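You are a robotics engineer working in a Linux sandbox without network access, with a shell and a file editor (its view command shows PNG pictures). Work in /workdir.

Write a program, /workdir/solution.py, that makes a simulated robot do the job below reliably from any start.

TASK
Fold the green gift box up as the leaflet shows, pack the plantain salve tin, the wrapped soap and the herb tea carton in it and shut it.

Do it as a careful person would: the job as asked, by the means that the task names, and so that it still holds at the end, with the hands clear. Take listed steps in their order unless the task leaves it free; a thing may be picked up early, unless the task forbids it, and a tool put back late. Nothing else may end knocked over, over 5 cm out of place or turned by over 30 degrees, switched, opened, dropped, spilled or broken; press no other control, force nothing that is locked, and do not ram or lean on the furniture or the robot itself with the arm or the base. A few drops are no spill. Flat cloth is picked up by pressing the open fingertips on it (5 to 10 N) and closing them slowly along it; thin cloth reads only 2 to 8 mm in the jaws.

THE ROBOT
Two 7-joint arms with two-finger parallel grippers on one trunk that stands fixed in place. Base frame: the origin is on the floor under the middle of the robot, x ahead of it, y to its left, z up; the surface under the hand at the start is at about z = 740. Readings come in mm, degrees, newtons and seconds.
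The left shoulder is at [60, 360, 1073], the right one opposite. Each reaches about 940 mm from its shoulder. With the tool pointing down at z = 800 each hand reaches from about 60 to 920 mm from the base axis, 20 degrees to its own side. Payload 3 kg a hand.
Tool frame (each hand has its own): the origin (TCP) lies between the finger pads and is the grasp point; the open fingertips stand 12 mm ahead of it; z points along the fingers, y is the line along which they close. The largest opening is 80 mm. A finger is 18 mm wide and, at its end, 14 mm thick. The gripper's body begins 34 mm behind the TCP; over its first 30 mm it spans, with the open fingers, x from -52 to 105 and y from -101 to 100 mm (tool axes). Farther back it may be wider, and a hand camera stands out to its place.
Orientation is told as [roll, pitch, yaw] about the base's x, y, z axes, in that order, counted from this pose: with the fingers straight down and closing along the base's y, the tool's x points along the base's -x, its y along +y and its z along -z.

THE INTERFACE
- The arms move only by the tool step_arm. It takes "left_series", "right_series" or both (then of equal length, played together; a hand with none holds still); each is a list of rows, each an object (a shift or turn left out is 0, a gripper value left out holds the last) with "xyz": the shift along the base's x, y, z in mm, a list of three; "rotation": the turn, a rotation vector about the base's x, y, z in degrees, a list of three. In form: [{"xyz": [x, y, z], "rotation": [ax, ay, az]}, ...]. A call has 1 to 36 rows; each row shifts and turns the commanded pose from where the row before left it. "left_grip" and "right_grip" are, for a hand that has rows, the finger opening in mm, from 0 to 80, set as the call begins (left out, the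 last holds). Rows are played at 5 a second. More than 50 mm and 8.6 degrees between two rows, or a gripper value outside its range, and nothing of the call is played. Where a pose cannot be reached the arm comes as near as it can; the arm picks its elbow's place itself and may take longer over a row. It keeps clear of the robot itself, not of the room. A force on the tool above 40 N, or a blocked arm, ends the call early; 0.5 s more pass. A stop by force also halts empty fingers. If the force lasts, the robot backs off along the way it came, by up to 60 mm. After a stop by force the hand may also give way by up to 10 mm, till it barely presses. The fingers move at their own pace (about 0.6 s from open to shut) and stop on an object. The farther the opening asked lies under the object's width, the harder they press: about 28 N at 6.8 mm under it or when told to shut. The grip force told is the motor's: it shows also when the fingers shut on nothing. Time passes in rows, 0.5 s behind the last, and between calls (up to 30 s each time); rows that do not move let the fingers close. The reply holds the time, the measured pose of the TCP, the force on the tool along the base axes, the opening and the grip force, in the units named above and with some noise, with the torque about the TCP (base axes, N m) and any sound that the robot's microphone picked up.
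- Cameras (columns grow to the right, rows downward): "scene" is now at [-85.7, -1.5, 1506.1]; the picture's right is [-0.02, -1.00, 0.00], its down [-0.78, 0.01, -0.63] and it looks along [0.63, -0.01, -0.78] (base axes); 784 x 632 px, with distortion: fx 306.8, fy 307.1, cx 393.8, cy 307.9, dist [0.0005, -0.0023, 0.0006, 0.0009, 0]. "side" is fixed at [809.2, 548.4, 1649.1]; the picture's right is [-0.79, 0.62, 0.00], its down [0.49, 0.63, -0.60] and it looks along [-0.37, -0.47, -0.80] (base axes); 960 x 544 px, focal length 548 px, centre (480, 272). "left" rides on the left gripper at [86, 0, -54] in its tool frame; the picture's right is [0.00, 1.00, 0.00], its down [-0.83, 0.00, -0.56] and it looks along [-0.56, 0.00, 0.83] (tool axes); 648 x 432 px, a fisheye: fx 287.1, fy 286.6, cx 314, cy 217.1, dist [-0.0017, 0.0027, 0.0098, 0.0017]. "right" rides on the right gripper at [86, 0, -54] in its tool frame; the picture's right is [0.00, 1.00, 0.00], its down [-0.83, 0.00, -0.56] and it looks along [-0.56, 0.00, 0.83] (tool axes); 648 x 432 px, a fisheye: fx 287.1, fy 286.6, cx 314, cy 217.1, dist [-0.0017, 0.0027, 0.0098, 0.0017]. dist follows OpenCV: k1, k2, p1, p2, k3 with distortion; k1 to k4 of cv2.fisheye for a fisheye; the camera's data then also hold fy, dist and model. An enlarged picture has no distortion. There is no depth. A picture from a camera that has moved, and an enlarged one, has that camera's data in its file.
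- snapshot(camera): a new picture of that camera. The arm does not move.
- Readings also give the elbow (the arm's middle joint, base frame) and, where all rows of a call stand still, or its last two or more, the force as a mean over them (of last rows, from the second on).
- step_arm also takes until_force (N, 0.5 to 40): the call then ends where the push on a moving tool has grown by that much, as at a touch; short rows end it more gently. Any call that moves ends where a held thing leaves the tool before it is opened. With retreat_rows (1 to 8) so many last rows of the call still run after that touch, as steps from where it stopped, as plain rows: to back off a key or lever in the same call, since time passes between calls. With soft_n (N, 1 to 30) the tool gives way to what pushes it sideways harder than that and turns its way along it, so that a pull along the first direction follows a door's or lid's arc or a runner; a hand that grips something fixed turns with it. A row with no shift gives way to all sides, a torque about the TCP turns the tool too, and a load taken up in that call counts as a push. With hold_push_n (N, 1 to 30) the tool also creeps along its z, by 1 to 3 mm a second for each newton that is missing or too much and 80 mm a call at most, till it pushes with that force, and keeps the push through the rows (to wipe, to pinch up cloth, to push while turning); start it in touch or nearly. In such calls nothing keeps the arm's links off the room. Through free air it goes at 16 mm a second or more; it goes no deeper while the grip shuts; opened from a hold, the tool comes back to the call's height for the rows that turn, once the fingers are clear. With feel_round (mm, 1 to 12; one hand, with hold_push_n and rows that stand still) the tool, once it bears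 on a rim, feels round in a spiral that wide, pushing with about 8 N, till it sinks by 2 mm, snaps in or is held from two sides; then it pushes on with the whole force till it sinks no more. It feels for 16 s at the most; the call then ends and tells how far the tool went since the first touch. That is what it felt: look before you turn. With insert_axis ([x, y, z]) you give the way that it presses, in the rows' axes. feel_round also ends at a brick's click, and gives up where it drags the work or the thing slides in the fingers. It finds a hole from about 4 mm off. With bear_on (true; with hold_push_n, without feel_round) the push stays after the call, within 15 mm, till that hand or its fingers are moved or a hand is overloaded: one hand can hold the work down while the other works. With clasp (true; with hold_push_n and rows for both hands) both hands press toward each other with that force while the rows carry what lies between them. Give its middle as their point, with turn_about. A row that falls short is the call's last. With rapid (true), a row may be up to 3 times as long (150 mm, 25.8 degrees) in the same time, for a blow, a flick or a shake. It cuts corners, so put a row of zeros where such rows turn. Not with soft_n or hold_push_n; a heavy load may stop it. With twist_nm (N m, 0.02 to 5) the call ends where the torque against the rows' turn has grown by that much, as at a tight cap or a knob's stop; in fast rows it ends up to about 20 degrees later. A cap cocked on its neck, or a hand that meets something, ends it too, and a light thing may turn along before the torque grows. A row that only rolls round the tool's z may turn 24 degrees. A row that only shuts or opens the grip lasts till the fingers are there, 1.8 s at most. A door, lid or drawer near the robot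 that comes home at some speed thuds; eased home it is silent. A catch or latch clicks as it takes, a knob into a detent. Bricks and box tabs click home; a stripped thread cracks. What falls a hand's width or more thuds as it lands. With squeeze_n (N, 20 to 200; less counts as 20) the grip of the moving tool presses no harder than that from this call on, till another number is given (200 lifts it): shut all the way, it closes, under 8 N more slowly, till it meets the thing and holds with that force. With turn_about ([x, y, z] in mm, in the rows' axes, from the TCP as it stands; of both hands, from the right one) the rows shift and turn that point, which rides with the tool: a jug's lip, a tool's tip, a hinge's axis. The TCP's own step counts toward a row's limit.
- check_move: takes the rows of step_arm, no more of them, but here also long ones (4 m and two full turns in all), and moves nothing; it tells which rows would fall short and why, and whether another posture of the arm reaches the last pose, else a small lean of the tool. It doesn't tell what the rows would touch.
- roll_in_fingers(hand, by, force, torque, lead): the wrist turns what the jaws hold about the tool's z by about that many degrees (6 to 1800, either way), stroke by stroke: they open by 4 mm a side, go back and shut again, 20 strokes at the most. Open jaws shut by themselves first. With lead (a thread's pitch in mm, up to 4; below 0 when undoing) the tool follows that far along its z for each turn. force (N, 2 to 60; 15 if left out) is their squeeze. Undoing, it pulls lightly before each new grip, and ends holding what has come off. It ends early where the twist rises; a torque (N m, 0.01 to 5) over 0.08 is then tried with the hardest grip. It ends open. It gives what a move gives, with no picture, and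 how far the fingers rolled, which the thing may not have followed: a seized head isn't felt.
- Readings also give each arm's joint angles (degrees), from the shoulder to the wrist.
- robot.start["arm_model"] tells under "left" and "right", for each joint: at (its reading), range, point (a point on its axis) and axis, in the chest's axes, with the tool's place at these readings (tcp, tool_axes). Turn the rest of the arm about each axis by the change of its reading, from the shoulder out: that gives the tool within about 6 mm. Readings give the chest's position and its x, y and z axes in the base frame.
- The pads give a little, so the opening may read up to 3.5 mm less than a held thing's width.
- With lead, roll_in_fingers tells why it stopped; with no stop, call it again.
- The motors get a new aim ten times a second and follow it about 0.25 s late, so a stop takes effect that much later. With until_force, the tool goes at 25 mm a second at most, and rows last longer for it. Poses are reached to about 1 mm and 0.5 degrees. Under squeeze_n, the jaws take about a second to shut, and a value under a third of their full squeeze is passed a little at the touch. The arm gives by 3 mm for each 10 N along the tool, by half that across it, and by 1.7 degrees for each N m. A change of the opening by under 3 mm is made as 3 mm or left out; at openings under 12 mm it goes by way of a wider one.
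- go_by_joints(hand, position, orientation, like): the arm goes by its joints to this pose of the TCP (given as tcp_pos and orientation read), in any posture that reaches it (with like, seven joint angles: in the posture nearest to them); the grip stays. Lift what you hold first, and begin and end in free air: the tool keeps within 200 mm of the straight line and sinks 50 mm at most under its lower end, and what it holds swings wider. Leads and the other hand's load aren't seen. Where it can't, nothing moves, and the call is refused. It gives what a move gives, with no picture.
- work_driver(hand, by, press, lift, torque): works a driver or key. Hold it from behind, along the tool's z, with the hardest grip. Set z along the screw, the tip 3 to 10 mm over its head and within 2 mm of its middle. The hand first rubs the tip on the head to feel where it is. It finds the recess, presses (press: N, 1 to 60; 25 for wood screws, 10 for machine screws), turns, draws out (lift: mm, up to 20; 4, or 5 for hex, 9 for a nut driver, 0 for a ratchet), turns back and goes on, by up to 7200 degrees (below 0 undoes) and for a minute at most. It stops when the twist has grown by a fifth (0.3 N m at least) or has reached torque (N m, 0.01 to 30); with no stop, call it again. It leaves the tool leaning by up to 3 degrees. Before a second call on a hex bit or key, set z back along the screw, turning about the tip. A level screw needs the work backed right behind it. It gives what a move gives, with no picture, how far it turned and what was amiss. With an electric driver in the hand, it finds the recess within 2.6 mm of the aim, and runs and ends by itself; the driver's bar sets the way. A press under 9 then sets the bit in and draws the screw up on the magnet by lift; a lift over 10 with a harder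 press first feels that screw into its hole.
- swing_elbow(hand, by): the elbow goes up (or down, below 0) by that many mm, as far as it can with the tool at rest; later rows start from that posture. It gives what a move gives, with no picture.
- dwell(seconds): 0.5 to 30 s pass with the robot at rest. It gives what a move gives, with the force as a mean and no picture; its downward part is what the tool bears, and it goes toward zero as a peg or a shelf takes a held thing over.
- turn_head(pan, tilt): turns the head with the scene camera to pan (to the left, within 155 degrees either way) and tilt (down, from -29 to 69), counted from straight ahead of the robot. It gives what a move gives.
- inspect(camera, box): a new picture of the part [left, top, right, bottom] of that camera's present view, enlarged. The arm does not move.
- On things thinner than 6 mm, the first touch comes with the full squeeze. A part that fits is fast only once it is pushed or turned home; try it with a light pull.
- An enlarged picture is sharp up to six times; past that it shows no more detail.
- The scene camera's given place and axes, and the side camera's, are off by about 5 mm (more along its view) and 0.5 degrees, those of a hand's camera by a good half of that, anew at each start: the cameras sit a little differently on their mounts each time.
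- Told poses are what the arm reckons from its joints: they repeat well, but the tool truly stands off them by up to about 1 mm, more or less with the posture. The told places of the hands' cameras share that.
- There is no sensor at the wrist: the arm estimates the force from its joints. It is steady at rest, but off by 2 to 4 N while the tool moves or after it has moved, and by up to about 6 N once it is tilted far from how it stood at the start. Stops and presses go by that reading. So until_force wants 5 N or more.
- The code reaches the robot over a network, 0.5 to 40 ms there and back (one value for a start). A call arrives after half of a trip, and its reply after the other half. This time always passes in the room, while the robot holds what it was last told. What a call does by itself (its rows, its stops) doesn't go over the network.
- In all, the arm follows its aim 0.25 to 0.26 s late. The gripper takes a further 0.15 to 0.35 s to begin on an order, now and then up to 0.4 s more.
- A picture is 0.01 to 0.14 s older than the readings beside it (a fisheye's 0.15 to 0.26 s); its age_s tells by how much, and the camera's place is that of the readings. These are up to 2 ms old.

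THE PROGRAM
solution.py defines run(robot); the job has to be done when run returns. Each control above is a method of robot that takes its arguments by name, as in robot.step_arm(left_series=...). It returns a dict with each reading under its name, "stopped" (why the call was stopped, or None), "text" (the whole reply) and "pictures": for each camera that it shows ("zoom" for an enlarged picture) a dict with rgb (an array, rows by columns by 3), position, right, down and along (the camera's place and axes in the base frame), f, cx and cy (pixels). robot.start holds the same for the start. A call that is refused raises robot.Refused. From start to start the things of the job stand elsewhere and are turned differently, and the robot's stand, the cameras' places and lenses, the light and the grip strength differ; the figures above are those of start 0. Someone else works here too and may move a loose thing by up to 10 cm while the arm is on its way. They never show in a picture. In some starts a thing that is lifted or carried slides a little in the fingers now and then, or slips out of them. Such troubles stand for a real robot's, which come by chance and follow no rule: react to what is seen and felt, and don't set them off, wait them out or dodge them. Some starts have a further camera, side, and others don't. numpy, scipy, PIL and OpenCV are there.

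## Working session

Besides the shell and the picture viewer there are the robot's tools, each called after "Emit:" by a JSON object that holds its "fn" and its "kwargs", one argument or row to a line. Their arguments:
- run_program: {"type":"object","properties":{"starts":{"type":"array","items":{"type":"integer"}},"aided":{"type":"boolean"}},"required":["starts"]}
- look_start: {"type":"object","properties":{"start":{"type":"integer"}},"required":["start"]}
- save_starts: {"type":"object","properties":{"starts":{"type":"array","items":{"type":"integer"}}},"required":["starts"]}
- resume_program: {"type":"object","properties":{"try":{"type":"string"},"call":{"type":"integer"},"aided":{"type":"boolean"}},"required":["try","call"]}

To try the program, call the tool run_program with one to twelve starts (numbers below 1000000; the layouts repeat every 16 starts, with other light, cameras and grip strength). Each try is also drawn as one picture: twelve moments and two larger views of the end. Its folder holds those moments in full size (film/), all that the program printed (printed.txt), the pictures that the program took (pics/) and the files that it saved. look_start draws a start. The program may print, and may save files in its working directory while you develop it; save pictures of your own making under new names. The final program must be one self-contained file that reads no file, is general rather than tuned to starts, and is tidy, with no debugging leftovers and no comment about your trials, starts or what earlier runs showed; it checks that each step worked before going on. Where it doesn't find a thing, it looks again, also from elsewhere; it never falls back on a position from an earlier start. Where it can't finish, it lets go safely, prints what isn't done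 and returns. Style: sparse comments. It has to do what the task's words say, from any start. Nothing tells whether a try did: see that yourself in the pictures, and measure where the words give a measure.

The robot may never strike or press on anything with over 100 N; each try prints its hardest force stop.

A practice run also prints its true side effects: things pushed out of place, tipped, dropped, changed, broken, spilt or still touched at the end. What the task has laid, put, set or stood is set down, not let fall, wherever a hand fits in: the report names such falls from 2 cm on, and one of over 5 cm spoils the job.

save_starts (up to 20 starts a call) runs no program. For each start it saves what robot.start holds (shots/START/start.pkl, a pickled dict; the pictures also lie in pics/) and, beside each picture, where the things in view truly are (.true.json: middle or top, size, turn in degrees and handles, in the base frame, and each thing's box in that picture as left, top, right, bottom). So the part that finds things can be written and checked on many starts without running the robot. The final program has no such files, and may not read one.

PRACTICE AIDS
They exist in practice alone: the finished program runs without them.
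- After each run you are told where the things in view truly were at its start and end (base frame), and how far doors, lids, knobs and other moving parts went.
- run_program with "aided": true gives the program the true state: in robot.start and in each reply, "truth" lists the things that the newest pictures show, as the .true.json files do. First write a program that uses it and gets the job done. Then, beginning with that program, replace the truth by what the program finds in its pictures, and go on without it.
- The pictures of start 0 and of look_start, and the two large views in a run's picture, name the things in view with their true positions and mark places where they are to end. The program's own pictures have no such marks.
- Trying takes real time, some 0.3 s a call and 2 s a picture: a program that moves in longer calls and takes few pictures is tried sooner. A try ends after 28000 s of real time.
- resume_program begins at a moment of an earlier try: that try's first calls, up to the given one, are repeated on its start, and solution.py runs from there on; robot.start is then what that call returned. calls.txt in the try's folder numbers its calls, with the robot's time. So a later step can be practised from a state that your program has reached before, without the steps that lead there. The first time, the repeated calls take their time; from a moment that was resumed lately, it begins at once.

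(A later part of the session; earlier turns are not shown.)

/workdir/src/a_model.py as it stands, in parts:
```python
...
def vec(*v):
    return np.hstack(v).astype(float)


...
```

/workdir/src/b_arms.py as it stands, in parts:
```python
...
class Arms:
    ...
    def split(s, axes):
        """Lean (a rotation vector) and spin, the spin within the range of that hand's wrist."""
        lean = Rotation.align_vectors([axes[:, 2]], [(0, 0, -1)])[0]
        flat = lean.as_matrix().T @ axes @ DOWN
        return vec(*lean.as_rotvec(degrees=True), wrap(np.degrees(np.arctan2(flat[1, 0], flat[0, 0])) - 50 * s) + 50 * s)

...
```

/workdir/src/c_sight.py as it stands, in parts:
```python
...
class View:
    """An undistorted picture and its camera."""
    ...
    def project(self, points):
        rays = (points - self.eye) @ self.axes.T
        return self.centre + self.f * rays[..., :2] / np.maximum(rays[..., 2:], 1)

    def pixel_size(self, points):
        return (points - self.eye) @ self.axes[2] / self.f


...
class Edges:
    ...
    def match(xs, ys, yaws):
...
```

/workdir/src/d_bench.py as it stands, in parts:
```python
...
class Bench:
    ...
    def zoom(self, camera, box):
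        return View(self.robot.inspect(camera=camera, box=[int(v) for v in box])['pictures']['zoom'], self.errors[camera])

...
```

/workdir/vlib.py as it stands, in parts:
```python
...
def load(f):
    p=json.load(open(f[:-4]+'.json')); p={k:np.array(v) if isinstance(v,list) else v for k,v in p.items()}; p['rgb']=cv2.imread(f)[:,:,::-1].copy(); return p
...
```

```bash
cd /workdir && cat src/e_fold.py
```

```text
class Folding(Bench):
    """The strokes that fold the box."""

    def slide_blank(self):
        """Two pairs of fingertips turn the blank, or draw it on until its front wall juts out over the table's edge."""
        turn = wrap(self.edge.yaw - self.box.yaw)
        half = np.clip(0.65 * turn, -35, 35)  # the fingertips slip
        start, goal = self.edge.local(self.box.world(MIDDLE)), vec(self.middle, JUT, 0) + MIDDLE

        def through(*stops):
            return {s: [(self.edge.world(centre + rot('z', a) @ (105 * s, 0, z)), self.edge.axes @ rot('z', a) @ camera_out(s, -4))
                        for centre, a, z in stops] for s in HAND}
        self.arms.go(through((start, -half, 70), (start, -half, 12)), grip=dict.fromkeys(HAND, 0))
        self.arms.go(through((start, -half, 0)), 4)
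        self.arms.go(through((goal, -half, 0), *((goal, a, 0) for a in sweep(-half, half))), 10)
        self.note('slid', 1)
        self.arms.go(through((goal, half, 10), (goal, half, 60)))

    def fold_front(self):
        axes, first = stance(180, 0, 52), max(-25, self.box.folds['front'] - 30)

        def under(a):
            return self.at(self.box.but({'front': a}).on('front', 28, -99.4) + axes @ (-7.5, 0, 1.5), axes)
        ready, height = self.at((28, -115, 170), axes), under(first)[0][2] - TABLE_Z
        self.arms.swing(1, ready, LEANING_IN)
        self.arms.go({-1: [self.at((-180, 40, 160), stance(-180, 0, -25))], 1: [self.at((28, -124, 30), axes)]}, grip={-1: 80, 1: 0})
        self.press(-1, 15, 3, stance(-180, 0, -25), 80, 26)
        self.arms.go({1: [self.at((28, -124, height + 8), axes), under(first)]}, 20)
        self.arms.go({1: [under(a) for a in sweep(first, 142)]}, 6)
        self.arms.wait(8)
        self.note('front held', 1, (0, -50, 20))
        self.arms.go({1: [under(a) for a in sweep(142, 70, 10)]}, 10)
        self.arms.go({1: [self.offset(1, 0, -30, 10)]})
        self.arms.lift_off(-1, 100)
        self.arms.go({-1: [self.offset(-1, -200, 0, 60)]})
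        self.rest(-1)
        self.arms.go({1: [ready]})
        self.arms.swing(1, (vec(480, -400, 980), DOWN), UPRIGHT)
        self.note('front', 1, (0, -50, 20))

    def way_in(self, s):
        """Low and along the front, clear of the lid."""
        return self.at((125 * s, -118, 74), camera_out(s, -10))

    @property
    def sag(self):
        """How far a hand on the front wall leans out with it; upright, it would push a loose back wall over."""
        return np.clip(89 - self.box.folds['front'], 0, 4.5)

    def grip_front(self, s, x=50, lean=0):
        axes = rot('x', self.sag) @ camera_out(s, lean)
        spot = self.box.on('front', s * x, -52.4 - 32, CARD / 2)
        over = vec(spot[0], spot[1] - 29, 66)
        self.arms.go({s: [self.way_in(s), *(self.at(over + p, axes) for p in ((0, -35, 4), 0, (0, 0, -25)))]}, 30, grip={s: 80})
        self.arms.go({s: [self.at(spot + (0, -10, 0), axes), self.at(spot, axes)]})
        self.arms.set_grip(s, 0, 6)
        if not 1.5 < self.arms.opening(s) < 5:
            raise Trouble('the front wall is not in the fingers')
        return axes

    def straighten(self):
        """Draws the box by its front wall back to the middle of the workplace if it has strayed."""
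        x, y, _ = self.edge.local(self.box.world((0, 0, 0)))
        depth = max(82, 445 - self.edge.x)
        if abs(x - self.middle) < 20 and -20 < y - depth < 13 and abs(wrap(self.box.yaw - self.edge.yaw)) < 6:
            return
        s = 1 if self.box.folds['outer', -1] > 20 else -1
        self.stand_by(s, camera_out(s))
        axes, held = self.grip_front(s, 10), self.here(s)
        self.box = Box(*self.edge.world((self.middle, depth, 0))[:2], self.edge.yaw, self.box.folds)
        self.arms.go({s: [self.at(held, axes)]}, 5, carrying=True)
        self.free_front(s)
        self.rest()
        self.look()

    def hold_front(self, s, x, lean=0):
        axes = self.grip_front(s, x, lean)
        self.arms.go({s: [self.at((s * x, -52.4 - 32 * sin(self.sag), 28.3), axes)]}, 3)

    def free_front(self, s):
        self.arms.set_grip(s, 80)
        up = 66 - self.here(s)[2]
        self.arms.go({s: [self.offset(s, 0, -29, 8), self.offset(s, 0, -29, up), self.offset(s, 0, -64, up + 4), self.way_in(s)]})
        self.stand_by(s, camera_out(s))

    def get_under_lid(self, axes):
        """The left hand lifts the blank by its front wall and lays the lid on the right fingers."""
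        self.arms.go({1: [self.at((200, 150, 90), axes)]}, grip={1: 0})
        self.grip_front(-1, 30)
        held, hinge = self.here(-1), vec(0, -52.4, 0)

        def tipped(a, z):
            return self.at(hinge + rot('x', a) @ (held - hinge) + (0, 4, z), rot('x', a) @ camera_out(-1))
        self.arms.go({-1: [tipped(18, 6), tipped(36, 10), tipped(36, 120)]}, 20, carrying=True)
        self.arms.go({1: [self.at((160, 150, 62), axes), self.at((91, 145, 62), axes)]}, 25, carrying=True)
        self.arms.go({-1: [tipped(36, 30), tipped(18, 10), tipped(0, 1)]}, 20, carrying=True)
        self.arms.set_grip(-1, 50)
        self.arms.go({-1: [self.offset(-1, 0, 0, 70)]})

    def fold_back(self):
        axes, first = rot('z', 14) @ from_side(1, 84), max(33, self.box.folds['back'] - 15)

        def behind(a, out=0):
            state = self.box.but({'back': a, 'lid': 6})
            return self.at(touching(state.on('lid', 90 + out, 162), state.normal('lid'), axes), axes)

        def on_wall(a):
            state, upright = self.box.but({'back': a}), stance(-180, 0, -10)
            return self.at(touching(state.on('back', -30, 94), state.normal('back'), upright) - (0, 4, 0), upright)
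        self.stand_by(-1, camera_out(-1))
        if self.box.folds['back'] < 40:
            self.get_under_lid(axes)
            self.press(-1, -30, -3, stance(front=4), 80)
            self.arms.go({1: [behind(a) for a in sweep(42, 82)]}, 12)
            self.arms.wait(4)
            self.arms.go({1: [behind(a) for a in sweep(82, first, 10)]}, 25)
            self.arms.lift_off(-1, 90)
        else:
            self.arms.go({1: [behind(first, 120), behind(first)]}, grip={1: 0})
        self.press(-1, -188, 0, camera_out(-1, 8), 68, 26)
        self.arms.go({1: [behind(a) for a in sweep(first, 150)]}, 12)
        self.arms.wait(4)
        self.arms.lift_off(-1, 100)
        self.arms.go({-1: [self.at((-40, 45, 115), stance(-180, 0, -10)), on_wall(128)]}, grip={-1: 50})
        self.arms.go({-1: [on_wall(a) for a in sweep(128, 158)]}, 4)
        self.arms.wait(8)
        self.note('back held', -1, (30, -20, 30), 110)
        self.arms.go({-1: [on_wall(a) for a in sweep(158, 128, 10)] + [self.at((-60, 60, 120), stance(-180, 0, -10)),
                                                                       self.at((-270, 60, 150), stance(-160))]})
        self.arms.go({1: [behind(a) for a in sweep(150, 72, 10)] + [behind(72, 80)]}, 20)

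    def fold_ears(self, s):
        axes, low = from_side(s, 47), 11

        def round_crease(t, a, aside, r=38):
            lean = np.interp(a, (30, 65), (62, 47)) if t > 0 else 47
            return self.at((s * (94.5 + r * cos(a) + 1.5 * sin(a)), t * (55.5 - r * sin(a) + aside), low + lean - 47), from_side(s, lean))
        a0, a1 = (min(40, self.box.folds[ear, s] - 16) for ear in ('back ear', 'front ear'))
        holder, way_in = stance(front=4), [(-150 * s, -50, 105), (-34 * s, -38, 72), (-34 * s, -32, 26)]
        self.stand_by(s, axes, holder)
        self.press(-s, -34 * s, -4, holder, 50, 20, way_in)
        self.arms.go({s: [self.at((200 * s, 60, 70), from_side(s, 62))]}, grip={s: 40})
        self.arms.go({s: [round_crease(1, a0, -20, 64), round_crease(1, a0, -20, 42)]}, 20)
        self.arms.go({s: [round_crease(1, a, -20, np.interp(a, (-40, 0), (42, 38))) for a in sweep(a0, 78, 10)]}, 7)
        self.note('back ear', s, (80 * s, 0, 50), 100)
        self.arms.go({s: [self.at((160 * s, 0, low + 3), axes)]}, 20)
        self.arms.go({s: [self.at((160 * s, -60, low + 3), axes), round_crease(-1, a1, 14.5, 64), round_crease(-1, a1, 14.5)]}, 20, grip={s: 0})
        self.arms.go({s: [round_crease(-1, a, 14.5) for a in sweep(a1, 76, 10)]}, 7)
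        self.arms.go({s: [self.at((155 * s, -30, low + 3), axes)]}, 20)
        self.arms.go({s: [self.at((150 * s, 0, low + 3), axes)] * 3}, grip={s: 52})
        self.arms.go({s: [self.at((95 * s, 0, low + 3), axes), self.at((76 * s, 0, low), axes)]}, 6)
        self.arms.wait(8)
        self.note('ears in', s, (80 * s, 0, 30), 80)
        self.arms.go({s: [self.at((160 * s, 0, low + 3), axes), self.at((190 * s, 0, 90), axes)]}, 25)
        self.arms.lift_off(-s, 12)
        self.arms.go({-s: [self.at(p, holder) for p in way_in[::-1]]})
        self.stand_by(-s, holder)

    def raise_side(self, s):
        axes, inner = rot('z', -12 * s) @ from_side(s, 72), ('inner', s)

        def under(a):
            state = self.box.but({('outer', s): a, ('top', s): 6, inner: 4})
            return touching(state.on(inner, 190 * s, -36), state.normal(inner), axes)
        height = under(25)[2]
        self.stand_by(-s, camera_out(-s))
        self.arms.go({s: [self.at((260 * s, -36, 110), axes), self.at((250 * s, -36, height), axes)]}, grip={s: 0})
        self.grip_front(-s, 45)
        held, hinge = self.here(-s), vec(0, -52.4, 0)

        def tipped(a, z):
            return self.at(hinge + rot('x', a) @ vec(held[0], 0, held[2]) + (0, -1, z), rot('x', a) @ camera_out(-s))
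        self.arms.go({-s: [tipped(12, 2), tipped(12, height + 45)]}, 20, carrying=True)
        self.arms.go({s: [self.at((194 * s, -36, height), axes)]}, 20, carrying=True)
        self.arms.go({-s: [tipped(12, height + 10)]}, 15, carrying=True)
        self.arms.go({-s: [tipped(12, -2)], s: [self.at(under(25), axes)]}, 10, carrying=True)
        self.note('down', s, (90 * s, 0, 50), 100)
        self.arms.go({s: [self.at(under(a), axes) for a in sweep(25, 91)]}, 10)
        self.arms.go({-s: [tipped(self.sag, -1)]})
        self.arms.wait(6)
        self.note('up', s, (90 * s, 0, 50), 100)
        self.arms.go({s: [self.at(under(a), axes) for a in sweep(91, 32, 10)]}, 20)
        self.arms.go({s: [self.offset(s, 70 * s, 0, 0)]})
        self.free_front(-s)

    def roll_side(self, s):
        gap, line, inner = 50, -9, ('inner', s)

        def pushing(up, over):
            top = min(90, over * 0.75)
            state = self.box.but({('outer', s): up, ('top', s): top, inner: over - top})
            x, _, z = state.on(inner, 190 * s, 0) if over else state.on(inner, 211 * s, 0) - (0, 0, np.interp(up, (45, 88), (11, 14)))
            return self.at((x + s * (gap / 2 + np.interp(over, (70, 100), (14.5, 0))), line, z), stance())
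        way = [pushing(a, 0) for a in sweep(self.box.folds['outer', s] - 10, 88)] + [pushing(91, a) for a in sweep(6, 125, 6)]
        self.stand_by(-s, camera_out(-s), stance())
        self.arms.go({s: [(way[0][0] + (0, 0, 70), way[0][1]), way[0]]}, grip={s: gap})
        self.hold_front(-s, 60, 12)
        self.note('holding', -s, (70 * s, 0, 50), 100)
        self.box = self.box.but({('top', s): 90, inner: 90})
        self.arms.go({s: way}, 7)
        self.note('over', s, (70 * s, 0, 50), 90)
        for width, z in ((38, 34), (32, 24), (26, 17), (21, 17)):
            self.arms.move({s: [self.at(((96.5 - width / 2) * s, line, z), stance())]}, 4)
            self.arms.move({s: [self.arms.aim[s]] * 3}, grip={s: width})
            self.note(f'width {width}', s, (70 * s, 0, 30), 80)
        self.arms.set_grip(-s, 30)
        self.latch(s)
        self.arms.set_grip(s, 80)
        self.arms.go({s: [self.at(p, stance()) for p in ((92 * s, -25, 72), (250 * s, -40, 150))]})
        self.free_front(-s)

    def latch(self, s):
        """A pinch brings the inner wall's tabs over their slots, and the palm presses them home."""
        above, width = self.at((89.5 * s, -9, 20), stance()), 10
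        for _ in range(6):
            self.arms.go({s: [above]}, 4)
            self.arms.set_grip(s, 0, 7)
            thickness = self.arms.opening(s)
            for _ in range(5):  # a tight pinch would take up the push, a slack one lets the tabs spring back
                self.arms.set_grip(s, width, 8)
                self.note(f'loose {width:.1f} {thickness} {self.arms.reply[HAND[s] + "_finger_force"]}', s)
                if not self.arms.grips(s) and self.arms.opening(s) < thickness + 0.8:
                    break
                width += 0.3 if self.arms.grips(s) else -0.3
                self.arms.set_grip(s, 14)
            for _ in range(2):
                self.arms.bear(s, 32)
                self.arms.wait(3)
            self.rod('pressed', s, 'scene')
            self.arms.go({s: [above]}, 3, grip={s: 20})
            if self.arms.clicks >= 2:
                break

    def hold_side(self, s, x=87.5, y=-10, gap=56):
        """Holds the box down by the top of a side wall, with the hand out of the lid's way."""
        self.arms.go({s: [self.at((far * s, y, 76), from_side(s, 80)) for far in (170, 115)]}, grip={s: gap})
        self.arms.go({s: [self.at((x * s, y, z), from_side(s, 80)) for z in (74, 67)]}, 4)
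        self.arms.bear(s, 22)

    def free_side(self, s):
        self.arms.lift_off(s, 8)
        self.arms.go({s: [self.offset(s, 100 * s, 0, 10)]})

    def pushing(self, folds, name, axes, contacts):
        """contacts: corners of a fingertip, each with the spot that it meets as it rolls over the panel."""
        state = self.box.but(folds)
        normal = state.normal(name)
        corner, spot = max(contacts, key=lambda contact: contact[0] @ normal)
        return self.at(state.on(name, *spot) - corner, axes)

    def fold_wing(self, s):
        """A pinch leaves it just past square: short of that it lands on the side wall, and far past it on the goods."""
        axes, wing = from_side(s, 80), ('wing', s)
        contacts = [(vec(-s, -39.5, 0), (124 * s, 163.5)), (vec(-s, -25, 0), (109.5 * s, 163.5))]

        def folded(a):
            return self.pushing({wing: a, 'lid': self.box.folds['lid'] + np.interp(a, (70, 115), (1, -4))}, wing, axes, contacts)
        start = min(self.box.folds[wing], 90) - 25
        first = folded(start)
        self.stand_by(s, axes, from_side(-s, 80))
        self.hold_side(-s)
        self.arms.go({s: [(first[0] + self.box.axes @ (70 * s, 0, 0), first[1]), first]}, grip={s: 50})
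        self.arms.go({s: [folded(a) for a in sweep(start, 115, 8)] + [self.at(self.box.on('lid', 53 * s, 163.5, 6), axes)]}, 8)
        self.note('wing before', s, (60 * s, 30, 110), 100)
        self.arms.set_grip(s, 14.5)
        self.arms.wait(8)
        self.note('wing held', s, (60 * s, 30, 110), 100)
        self.arms.set_grip(s, 50)
        self.arms.go({s: [folded(a) for a in sweep(115, 70, 15)]}, 15)
        self.arms.go({s: [self.offset(s, 80 * s, 0, 0)]})
        self.free_side(-s)

    def start_tuck(self):
        axes = from_side(1, 80)

        def folded(a):
            return self.pushing({'tuck': a, 'lid': np.interp(a, (0, 40), (0, 8))}, 'tuck', axes, [(vec(0, -39.5, -7), (52, 251))])
        self.stand_by(1, axes, camera_out(-1))
        self.hold_front(-1, 50, 27)  # its body backs the lid
        first = folded(-35)
        self.arms.go({1: [(first[0] + self.box.axes @ (100, 0, 0), first[1]), first]}, grip={1: 50})
        self.arms.go({1: [folded(a) for a in sweep(-35, 90, 8)]}, 8)
        self.arms.wait(7)
        self.note('tuck 90', 1, (0, 30, 140), 120)
        self.arms.go({1: [folded(a) for a in sweep(90, 25, 12)]}, 15)
        self.arms.go({1: [self.offset(1, 120, 0, 10)]})
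        self.free_front(-1)

    def shut_lid(self):
        """One finger on the tuck flap and one on the lid carry both down until the flap is behind the front wall."""
        gap, lid, tuck = 40, self.box.folds['lid'], 45

        def on_tuck(a):
            contacts = [(vec(0, -gap / 2 - 14.5, 0), (0, 256)), (vec(0, -gap / 2, 0), (0, 241.5))]
            return self.pushing({'lid': lid + np.interp(a, (tuck, tuck + 15), (0, 2)), 'tuck': a}, 'tuck', camera_out(1), contacts)

        def astride(a):
            lean = np.interp(a, (15, 60), (0, 20))
            state, half = self.box.but({'lid': a, 'tuck': 112}), rot('x', lean) @ (0, gap / 2, 0)
            normals = [state.normal(name) for name in ('lid', 'tuck')]
            depths = [n @ (state.on(name, 0, 211) - t * half) for n, name, t in zip(normals, ('lid', 'tuck'), (1, -1))]
            return self.at(np.linalg.solve(normals + [vec(1, 0, 0)], depths + [0]), rot('x', lean) @ camera_out(1))

        def on_lid(a, lean, y):
            return self.pushing({'lid': a}, 'lid', rot('x', lean) @ camera_out(1), [(rot('x', lean) @ (0, gap / 2, 0), (0, y))])
        first = on_tuck(tuck)
        self.stand_by(1, camera_out(1), from_side(-1, 80))
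        self.hold_side(-1, 89, -1.5, 78)
        self.arms.go({1: [self.at((200, -20, 240), camera_out(1)), (first[0] + (0, 0, 40), first[1])]}, grip={1: gap})
        self.arms.go({1: [(first[0] + (0, 0, 8), first[1])]})
        self.arms.go({1: [on_tuck(a) for a in sweep(tuck, 98)]}, 6)
        self.arms.go({1: [astride(a) for a in sweep(lid + 8, 68)]}, 4)
        self.note('lid 68', 1, (0, 0, 90), 130)
        self.arms.go({1: [on_lid(72, 6, 173), on_lid(77, 0, 176), on_lid(88, 0, 180), on_lid(94, 0, 180)]}, 4)
        self.note('pressed', 1, (0, 0, 60), 130)
        self.arms.wait(8)
        self.arms.go({1: [self.offset(1, 0, 0, 70)]}, 15)
        self.free_side(-1)
```

```bash
cd /workdir && cat src/y_dev.py full.py dev.sh e.sh sts.py t8.py vlib.py ed.py
```

```text
import builtins
def print(*a):
    with open('log.txt','a') as f: builtins.print(*a,file=f)


np.set_printoptions(precision=1, suppress=True, linewidth=200)
NAMES = {'front wall': 'front', 'back wall': 'back', 'lid': 'lid', 'tuck flap': 'tuck'}
for _s, _h in HAND.items():
    NAMES.update({f'{_h} front ear': ('front ear', _s), f'{_h} back ear': ('back ear', _s), f'{_h} lid wing': ('wing', _s),
                  f'{_h} outer wall': ('outer', _s), f'{_h} wall top': ('top', _s), f'{_h} inner wall': ('inner', _s)})


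def short(n):
    return n if isinstance(n, str) else {'front ear': 'fe', 'back ear': 'be'}.get(n[0], n[0]) + 'LR'[n[1] > 0]


FULL={'soap':'wrapped soap','tin':'plantain salve tin','carton':'herb tea carton'}
import pickle
class Dev(Job):
    def __init__(self, robot):
        Job.__init__(self, robot)
        self.cams = {}; self.last = {}; self.cam = 'scene'; self.n = 0; self.peeking = False
        import traceback
        class Spy:
            def __getattr__(_, k): return getattr(robot, k)
            def step_arm(_, **k):
                r = robot.step_arm(**k)
                extra = [l[:90] for l in r['text'].split('\n') if l and not l.startswith(('left_', 'right_', 'left joints', 'right joints', 'time_s', 'chest', 'head', 'stops so'))]
                if extra: print(f"[{r['time_s']:.1f}] !", [f'{f.name}:{f.lineno}' for f in traceback.extract_stack() if f.name not in ('step_arm', 'move', 'go', 'traced', 'play')][-2:], *extra)
                return r
        self.arms.robot = Spy()

    def zoom(self, camera, box):
        r = self.robot.inspect(camera=camera, box=[int(v) for v in box])
        v = View(r['pictures']['zoom'], self.errors[camera]); v.truth = {x['name']: x for x in r.get('truth') or []}; v.n = self.n; v.camera = camera; self.n += 1
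        return v

    def found(self, view, name, score, spot, yaw, say=False):
        t = view.truth.get(FULL[name])
        if say or view.camera != 'scene' or score < .55 or t and np.linalg.norm(spot[:2] - t['centre'][:2]) > 5:
            print(f'  #{view.n} {view.camera} {name} {score:.2f} {spot[:2]}', *((spot[:2] - t['centre'][:2], round(wrap(yaw + 90 - t['yaw'], 180)) * (name != 'tin'), t['tilt']) if t else ()))

    def seen(self, view, box, loose, guesses):
        true = {NAMES[n[15:]]: x['now'] for n, x in view.truth.items() if 'now' in x}
        g = view.truth.get('green gift box'); t = self.arms.reply['time_s']
        print(f'[{t:.1f}] #{view.n} Box({box.x:.1f},{box.y:.1f},{box.yaw:.1f}) sh{Edges(box, view, 2.5).share:.2f}', vec(box.x - g['centre'][0], box.y - g['centre'][1], wrap(box.yaw - g['yaw'])) if g else '',
              *(f'{short(n)}={box.folds[n]:.0f}' + (f'/{true[n]:.0f}' if n in true else '') for n in PANELS if n in loose or abs(true.get(n, box.folds[n]) - box.folds[n]) > 4))
        if g:
            B = Box(*g['centre'][:2], g['yaw'])
            inside = [f"{n}{B.local(x['centre']).round().astype(int)}{wrap(x['yaw'] - 90 - B.yaw, 180) * (n != 'tin'):.0f}/{x['tilt']}" for n in FULL if (x := view.truth.get(FULL[n])) and np.linalg.norm(B.local(x['centre'])) < 150]
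            if inside and len(loose) < 2: print('   # in', *inside)
        pickle.dump(dict(prior=(self.box.x, self.box.y, self.box.yaw, self.box.folds), box=(box.x, box.y, box.yaw, box.folds), loose=loose, guesses=guesses, errors=self.errors, truth=view.truth, n=view.n,
                         edge=self.edge and (self.edge.x, self.edge.y, self.edge.yaw), right_end=self.right_end, middle=self.middle, t=t), open(f'look{view.n:03}.pkl', 'wb'))

    def trace(self):
        import traceback
        move = self.arms.move
        def traced(*a, **k):
            r = move(*a, **k)
            f = [f for f in traceback.extract_stack() if f.name not in ('traced', 'move', 'go', 'set_grip', 'bear', 'lift_off')][-1]
            self.peeking = True
            self.note(f'{f.name}:{f.lineno} ' + ' '.join(f'{HAND[s][0]}{self.box.local(self.arms.pose(s)[0]).round().astype(int)}F{(self.arms.force(s) @ self.box.axes).round().astype(int)}'.replace('  ', ' ').replace('  ', ' ') for s in HAND), None, (0, 0, 50), 240)
            self.peeking = False
            return r
        self.arms.move = traced

    def restore(self):
        d = STATES[min(STATES, key=lambda t: abs(t - self.robot.start['time_s']))]
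        self.errors = {k: vec(v) for k, v in d['errors'].items()}; self.box = Box(*d['box']); self.edge = Box(*d['edge']); self.right_end = d['right_end']; self.middle = d['middle']; self.loose = list(d['loose']); self.turn_head(0)

    def peek(self, P, size, cam):
        if cam not in self.cams or cam in ('left', 'right'):
            self.cams[cam] = self.robot.snapshot(camera=cam)['pictures'][cam]
        p = self.cams[cam]
        d = vec(P) - p['position']; z = d @ p['along']
        u, v = p['cx'] + p['f'] * (d @ p['right']) / z, p['cy'] + p['f'] * (d @ p['down']) / z
        H, W = p['rgb'].shape[:2]; h = size * p['f'] / z * .75; w = h * W / H
        r = self.robot.inspect(camera=cam, box=[int(max(0, u - w)), int(max(0, v - h)), int(min(W, u + w)), int(min(H, v + h))])
        self.n += 1
        return r.get('truth') or []

    def note(self, what, s=None, at=None, size=130, cam=None):
        t = f"[{self.arms.reply['time_s']:.0f}] {what}:"
        if s:
            t += f" {HAND[s][0]} p{self.box.local(self.arms.pose(s)[0])} e{(self.arms.pose(s)[0] - self.arms.aim[s][0]) @ self.box.axes} F{self.arms.force(s) @ self.box.axes} g{self.arms.opening(s)}"
            if what == 'fail': t += f" q{vec(self.arms.reply[HAND[s] + '_joint angles']).round().astype(int)}"
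        if at is not None and self.peeking:
            self.truth = self.peek(self.box.world(at), size, cam or self.cam)
            self.angles = {NAMES[x['name'][15:]]: x['now'] for x in self.truth if 'now' in x}
            t += ' ' + ' '.join(f'{short(n)}={a:.0f}' for n, a in self.angles.items() if abs(a - self.last.get(n, 0)) > 1.2); self.last.update({n: a for n, a in self.angles.items() if abs(a - self.last.get(n, 0)) > 1.2})
            for x in self.truth:
                if x['name'] == 'green gift box':
                    t += f" box{self.box.local(x['centre'])} yaw{wrap(x['yaw'] - self.box.yaw):.1f} tilt{x['tilt']}"
                    B = Box(*x['centre'][:2], x['yaw'])
                    t += ''.join(f" {n}{B.local(g['centre']).round().astype(int)}{wrap(g['yaw'] - 90 - B.yaw, 180) * (n != 'tin'):.0f}/{g['tilt']}" for n in FULL for g in self.truth if g['name'] == FULL[n] and np.linalg.norm(B.local(g['centre'])) < 150)
        print(t)

    def rod(self, what, s, cam=None):
        self.note(what, s, (80 * s, 0, 30), 60, cam or HAND[s])
        if not self.peeking: return
        f = {n: self.angles.get((n, s), np.nan) for n in ('outer', 'top', 'inner')}
        print('      ', *f.values(), 'rod', self.box.but({(n, s): a for n, a in f.items()}).on(('inner', s), 212.8 * s, 0, 1.5)[::2].round(2), 'ff', self.arms.reply[HAND[s] + '_finger_force'])


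def tray(*a):
    return Box(*a).but({n: 90 for n in PANELS if n not in ('floor', 'lid', 'tuck') and n[0] != 'wing'})


def run(robot):
    j = Dev(robot)
    try:
        main(j, j.arms)
    except (Trouble, robot.Refused) as e:
        import traceback
        for p in (print, builtins.print): p(e, [f'{f.name}:{f.lineno}' for f in traceback.extract_tb(e.__traceback__)][2:])
        for s in HAND: j.note('fail', s)

def main(j,A):
    j.peeking=True
    j.fold(); j.fill(); j.shut()
#!/bin/bash
cd /workdir; cat src/[a-x]_*.py src/y_dev.py state.py ${1:-exp.py} > solution.py; python3 -m py_compile solution.py
#!/bin/bash
# e.sh RUN t0 t1 [regex] [width]: compact log
P=/workdir/runs/${1%/}; [ -d $P ] || P="$P*"; for d in $P; do echo == $(basename $d); cat $d/log.txt | sed -E "s/  */ /g; s/\[ /[/g; s/array//g; s/stopped in //; s/the force on the tool passed its limit at/LIMIT/; s/ \(the readings are.*//; s/; the commanded pose.*//; s/'attempt:[0-9]*', //; s/ soap\[.*tin\[.*//; s/the force on the tool changed by as much as was asked/touch/" | awk -v a=${2:-0} -v b=${3:-9999} '/^\[[0-9]/{t=substr($1,2)+0} t>=a&&t<=b' | grep -E "${4:-.}" | cut -c1-${5:-190}; done
"""sts.py RUN_startN:t ... -> resume calls (last call at or before t) and state.py with the last look before each"""
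import sys,glob,pickle,numpy as np
np.set_printoptions(legacy='1.25')
out={}
for a in sys.argv[1:]:
    r,t=a.split(':'); t=float(t)
    d=max((d for d in (pickle.load(open(f,'rb')) for f in sorted(glob.glob(f'/workdir/runs/{r}/look*.pkl'))) if d['t']<=t),key=lambda d:d['n'])
    S={k:d[k] for k in('box','edge','right_end','middle','loose')}; S['errors']={k:list(v) for k,v in d['errors'].items()}
    l=[l.split() for l in open(f'/workdir/runs/{r}/calls.txt') if l[0].isdigit() and float(l.split()[1])<=t][-1]
    out[float(l[1])]=S; print(r,l)
open('/workdir/state.py','w').write(f'\nSTATES={out!r}\n')
import sys,glob
from vlib import *
r=sys.argv[1]; name=sys.argv[2]; z=sorted(glob.glob(f'runs/{r}/pics/*zoom.png')); d=pickle.load(open(sorted(glob.glob(f'runs/{r}/look*.pkl'))[0],'rb')); out=[]
for n in sys.argv[3:]:
    p=load(z[int(n)]); v=View(p,np.zeros(6)); L=likeness(v,name,False)
    im=np.vstack([p['rgb'][:,:,::-1],np.uint8(np.dstack([L*255]*3))]); out.append(cv2.resize(im,(int(im.shape[1]*900/im.shape[0]),900)))
cv2.imwrite('v/a.png',np.hstack(out))
import cv2,numpy as np,json,pickle
def truth(i):
    T={}
    for cam in ('left','right','scene','side'):
        try: d=json.load(open(f'/workdir/shots/{i}/pics/000_{cam}.true.json'))
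        except: continue
        T.update({x['name']:x for x in (d if isinstance(d,list) else d.get('things',d))})
    return T
def pinhole(p):
    p=dict(p)
    if 'dist' in p:
        K=np.array([[p['f'],0,p['cx']],[0,p['fy'],p['cy']],[0,0,1]]); N=K.copy(); N[1,1]=p['f']
        p['rgb']=cv2.fisheye.undistortImage(p['rgb'],K,np.array(p['dist']),Knew=N) if p['model']=='fisheye' else cv2.undistort(p['rgb'],K,np.array(p['dist']),None,N)
    return p
def pics(i): return {k:pinhole(p) for k,p in pickle.load(open(f'/workdir/shots/{i}/start.pkl','rb'))['pictures'].items()}
def load(f):
    p=json.load(open(f[:-4]+'.json')); p={k:np.array(v) if isinstance(v,list) else v for k,v in p.items()}; p['rgb']=cv2.imread(f)[:,:,::-1].copy(); return p
for _f in ('a_model','b_arms','c_sight'): exec(compile(open(f'/workdir/src/{_f}.py').read(),f'/workdir/src/{_f}.py','exec'))
np.set_printoptions(precision=1,suppress=True,linewidth=200)
FULL={'soap':'wrapped soap','tin':'plantain salve tin','carton':'herb tea carton'}
def sub(p,*pairs):
    p='/workdir/src/'+p; t=open(p).read()
    for a,b in zip(pairs[::2],pairs[1::2]):
        if isinstance(a,tuple): i=t.index(a[0]); k=t.index(a[1],i) if a[1] else len(t); t=t[:i]+b+t[k:]; continue
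        assert t.count(a)==1,(p,a,t.count(a)); t=t.replace(a,b)
    open(p,'w').write(t)
# notes
Box frame: X long side (right +), Y toward lid, origin base centre, truth yaw -90 = lid away from robot. card ~3 thick, hinge z~741.4
hinges: front/back Y=+-52.4 (57 high); ears X=+-90 (46 long); outer X=+-93.2; top 150.2; inner 157.1 (56 long + tabs)
lid hinge Y=109.5; wings X=+-82; tuck hinge Y=211 (50 long). inside 142x78 at Y+4
tin d53x18, soap 70x44x18 (purple), carton 76x42x19 (yellow). leaflet 420 wide behind the blank
leaflet order: front+back walls, ears, outer walls, roll inner walls (tabs click), wings+tuck, lid
gripper = Franka hand; camera cube at tool x +75..105; black box at x -30..-52, z -45..-88
dev: lib.py + exp.py -> ./mk.sh lib.py exp.py -> solution.py ; mont.py out cols w files
```

```bash
cd /workdir && ls runs | tail -30; ls runs/082_start39 | head -8; ls runs/082_start39/pics | head; grep -h -E "^  #" runs/082_start*/log.txt | grep -v scene | head -80
```

```text
075_start5
076_start2
077_start10
077_start12
077_start13
077_start14
077_start6
077_start7
077_start8
077_start9
078_start8
079_start19
079_start21
079_start22
079_start24
079_start27
079_start28
079_start29
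079_start30
079_start31
080_start28
081_start21
082_start32
082_start33
082_start34
082_start36
082_start39
082_start41
082_start42
082_start44
calls.txt
film
film.png
log.txt
look007.pkl
look013.pkl
look019.pkl
look031.pkl
000_left.json
000_left.png
000_right.json
000_right.png
000_scene.json
000_scene.png
000_side.json
000_side.png
005_scene.json
005_scene.png
  #12 left soap 0.84 [627.7 224.1] [ 1.7 -3.9] 2 0
  #62 left soap 0.86 [626.7 327.9] [ 2.7 -1.1] 0 0
  #69 right carton 0.72 [ 503.7 -342.4] [1.7 4.6] 0 0
  #76 left tin 0.65 [481.5 406.6] [-3.5 -0.4] 0 0
  #12 left soap 0.87 [513.4 232. ] [ 0.4 -3. ] 0 0
  #18 right carton 0.80 [ 661.7 -286.6] [3.7 3.4] 2 0
  #24 left tin 0.70 [738.3 162.1] [-2.7  0.1] 0 0
  #74 left soap 0.86 [521.2 314.4] [4.2 0.4] 0 0
  #81 right carton 0.87 [ 512.2 -335.4] [ 5.2 -1.4] 2 0
  #88 left tin 0.60 [707.9 303.8] [-3.1 -0.2] 0 0
  #12 left soap 0.85 [784.8 354.6] [2.8 2.6] 2 0
  #18 right carton 0.74 [ 712.3 -166.7] [2.3 3.3] 2 0
  #24 left tin 0.56 [425.8 347.6] [-2.2 -0.4] 0 0
  #74 left soap 0.85 [667.9 386.6] [ 3.9 -0.4] -2 0
  #81 right carton 0.76 [ 538.5 -270. ] [5.5 0. ] -2 0
  #88 left tin 0.51 [465.1 377.7] [-1.9 -0.3] 0 0
  #12 left soap 0.81 [520.8 106.9] [ 1.8 -4.1] 3 0
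  #18 right carton 0.78 [ 646.5 -494.5] [ 6.5 -0.5] -2 0
  #24 left tin 0.71 [463.  209.7] [ 0.  -1.3] 0 0
  #74 left soap 0.84 [547.  304.2] [ 4.  -0.8] -2 0
  #81 right carton 0.75 [ 479.8 -471.6] [ 6.8 -0.6] -2 0
  #88 left tin 0.80 [651.2 291.6] [-0.8 -1.4] 0 0
  #12 left soap 0.86 [668.7 178. ] [2.7 2. ] 2 0
  #18 right carton 0.53 [ 657.5 -352.7] [4.5 2.3] 2 0
  #22 left carton 0.14 [421.6 621.1] [-169.4 1007.1] -2 0
  #23 left carton 0.16 [462.7 255.9] [-128.3  641.9] -90 0
  #24 right carton 0.45 [ 605.8 -390.4] [14.8 -4.4] 0 0
  #27 left carton 0.17 [423.8 620.8] [-167.2 1006.8] -26 0
  #28 left carton 0.16 [458.3 173.3] [-132.7  559.3] -90 0
  #29 right carton 0.45 [ 605.2 -389.6] [14.2 -3.6] 3 0
  #30 right carton 0.51 [ 604.6 -388.3] [13.6 -2.3] -2 0
  #34 left carton 0.14 [421.6 621.1] [-159.4 1006.1] -2 0
  #35 left carton 0.16 [459.5 210.5] [-121.5  595.5] -90 0
  #36 right carton 0.46 [ 594.1 -389.6] [13.1 -4.6] 0 0
  #39 left tin 0.72 [873.8 260.3] [-3.2 -0.7] 0 0
  #43 left carton 0.14 [422.3 621.1] [-158.7 1006.1] -2 0
  #44 left carton 0.16 [468.2 324.9] [-112.8  709.9] -90 0
  #45 right carton 0.47 [ 594.1 -389.6] [13.1 -4.6] 0 0
  #50 left carton 0.14 [512.2 663.2] [ -68.8 1048.2] 32 0
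  #51 left carton 0.16 [467.6 315.8] [-113.4  700.8] -90 0
  #52 right carton 0.48 [ 594.1 -389.6] [13.1 -4.6] 0 0
  #57 left carton 0.14 [421.6 621.1] [-159.4 1006.1] -2 0
  #58 left carton 0.16 [461.6 239.8] [-119.4  624.8] -90 0
  #59 right carton 0.47 [ 594.  -390.3] [13.  -5.3] 0 0
  #64 left carton 0.14 [421.6 621.1] [-159.4 1006.1] -2 0
  #65 left carton 0.16 [456.2 163.5] [-124.8  548.5] -90 0
  #66 right carton 0.47 [ 594.1 -389.8] [13.1 -4.8] 0 0
  #105 left soap 0.89 [684.4 308.2] [ 3.4 -1.8] 2 0
  #111 left carton 0.14 [421.6 621.1] [-159.4 1006.1] -2 0
  #112 left carton 0.16 [458.4 184.6] [-122.6  569.6] -90 0
  #113 right carton 0.45 [ 592.  -389.4] [11.  -4.4] 0 0
  #114 right carton 0.53 [ 584.4 -389.2] [ 3.4 -4.2] -2 0
  #116 left carton 0.14 [422.3 621.1] [-158.7 1006.1] -2 0
  #117 left carton 0.16 [460.6 236. ] [-120.4  621. ] -90 0
  #118 right carton 0.45 [ 593.4 -389.5] [12.4 -4.5] 0 0
  #119 right carton 0.52 [ 594.1 -388.3] [13.1 -3.3] -3 0
  #138 left tin 0.82 [799.7 299.3] [-2.3 -0.7] 0 0
  #12 right carton 0.83 [ 591.4 -173. ] [3.4 2. ] 0 0
  #18 left tin 0.76 [519.6 407.8] [-4.4 -1.2] 0 0
  #68 left soap 0.85 [745.2 421.6] [1.2 1.6] 3 0
  #75 right carton 0.81 [ 605.1 -265.3] [4.1 1.7] 0 0
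  #82 left tin 0.74 [558.5 422.3] [-4.5 -1.7] 0 0
  #12 left soap 0.86 [450.6 419.4] [3.6 0.4] -2 0
  #18 right carton 0.75 [ 550.5 -267.3] [3.5 3.7] -2 0
  #24 left tin 0.79 [420.9 275.9] [-2.1 -1.1] 0 0
  #79 left soap 0.85 [498.8 419. ] [3.8 0. ] 0 0
  #86 right carton 0.69 [ 555.8 -318.1] [ 6.8 -0.1] 4 0
  #93 left tin 0.73 [578.  341.5] [-1.  -1.5] 0 0
  #12 left soap 0.86 [651.3 226.6] [ 3.3 -2.4] -2 0
  #18 left soap 0.85 [646.7 280.4] [ 3.7 -1.6] -3 0
  #24 right carton 0.74 [ 568.7 -283.5] [-1.3  4.5] -2 0
  #30 left tin 0.80 [509.1 261.4] [-0.9 -0.6] 0 0
  #89 left soap 0.85 [641.7 340.1] [3.7 1.1] -2 0
  #96 right carton 0.81 [ 598.5 -314.1] [5.5 0.9] -2 0
  #103 left tin 0.78 [544.4 393.1] [-1.6 -0.9] 0 0
```

```bash
cd /workdir && cat > ds.py <<'E'
"""dataset of goods views with truth from logs"""
import re,glob,pickle
from vlib import *
def items(pat):
    for d in sorted(glob.glob(f'/workdir/runs/{pat}')):
        z=sorted(glob.glob(d+'/pics/*zoom.png'),key=lambda f:int(f.split('/')[-1].split('_')[0])); looks=[pickle.load(open(f,'rb')) for f in sorted(glob.glob(d+'/look*.pkl'))]
        for l in open(d+'/log.txt'):
            m=re.match(r'  #(\d+) (\w+) (\w+) ([\d.]+) \[([^\]]*)\] \[([^\]]*)\] (-?\d+)',l)
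            if not m: continue
            n=int(m[1]); spot=np.array(m[5].split(),float); err=np.array(m[6].split(),float)
            lk=max((k for k in looks if k['n']<=n),key=lambda k:k['n'],default=looks[0])
            yield dict(run=d.split('/')[-1],n=n,cam=m[2],name=m[3],score=float(m[4]),true=spot-err,err=err,dyaw=int(m[7]),png=z[n],look=lk)
E
python3 - <<'E'
from ds import *
for name in ('carton','soap','tin'):
    out=[]
    for it in list(items('079*'))+list(items('082*')):
        if it['name']!=name or it['cam']=='scene' or np.linalg.norm(it['err'])>50: continue
        p=load(it['png']); v=View(p,it['look']['errors'][it['cam']])
        if v.eye[2]>950: continue
        c=v.project(vec(it['true'],750)); h=int(62/v.pixel_size(vec(it['true'],750)))
        im=cv2.getRectSubPix(p['rgb'],(2*h,2*h),tuple(c)); im=cv2.resize(im,(230,230))[:,:,::-1].copy()
        cv2.putText(im,f"{it['run'][9:]}#{it['n']}",(2,14),0,.5,(0,0,0)); out.append(im)
    out=out[-24:]
    while len(out)%6: out.append(out[0]*0)
    cv2.imwrite(f'v/{name}.png',np.vstack([np.hstack(out[i:i+6]) for i in range(0,len(out),6)]))
E
```

```text
(no output)
```

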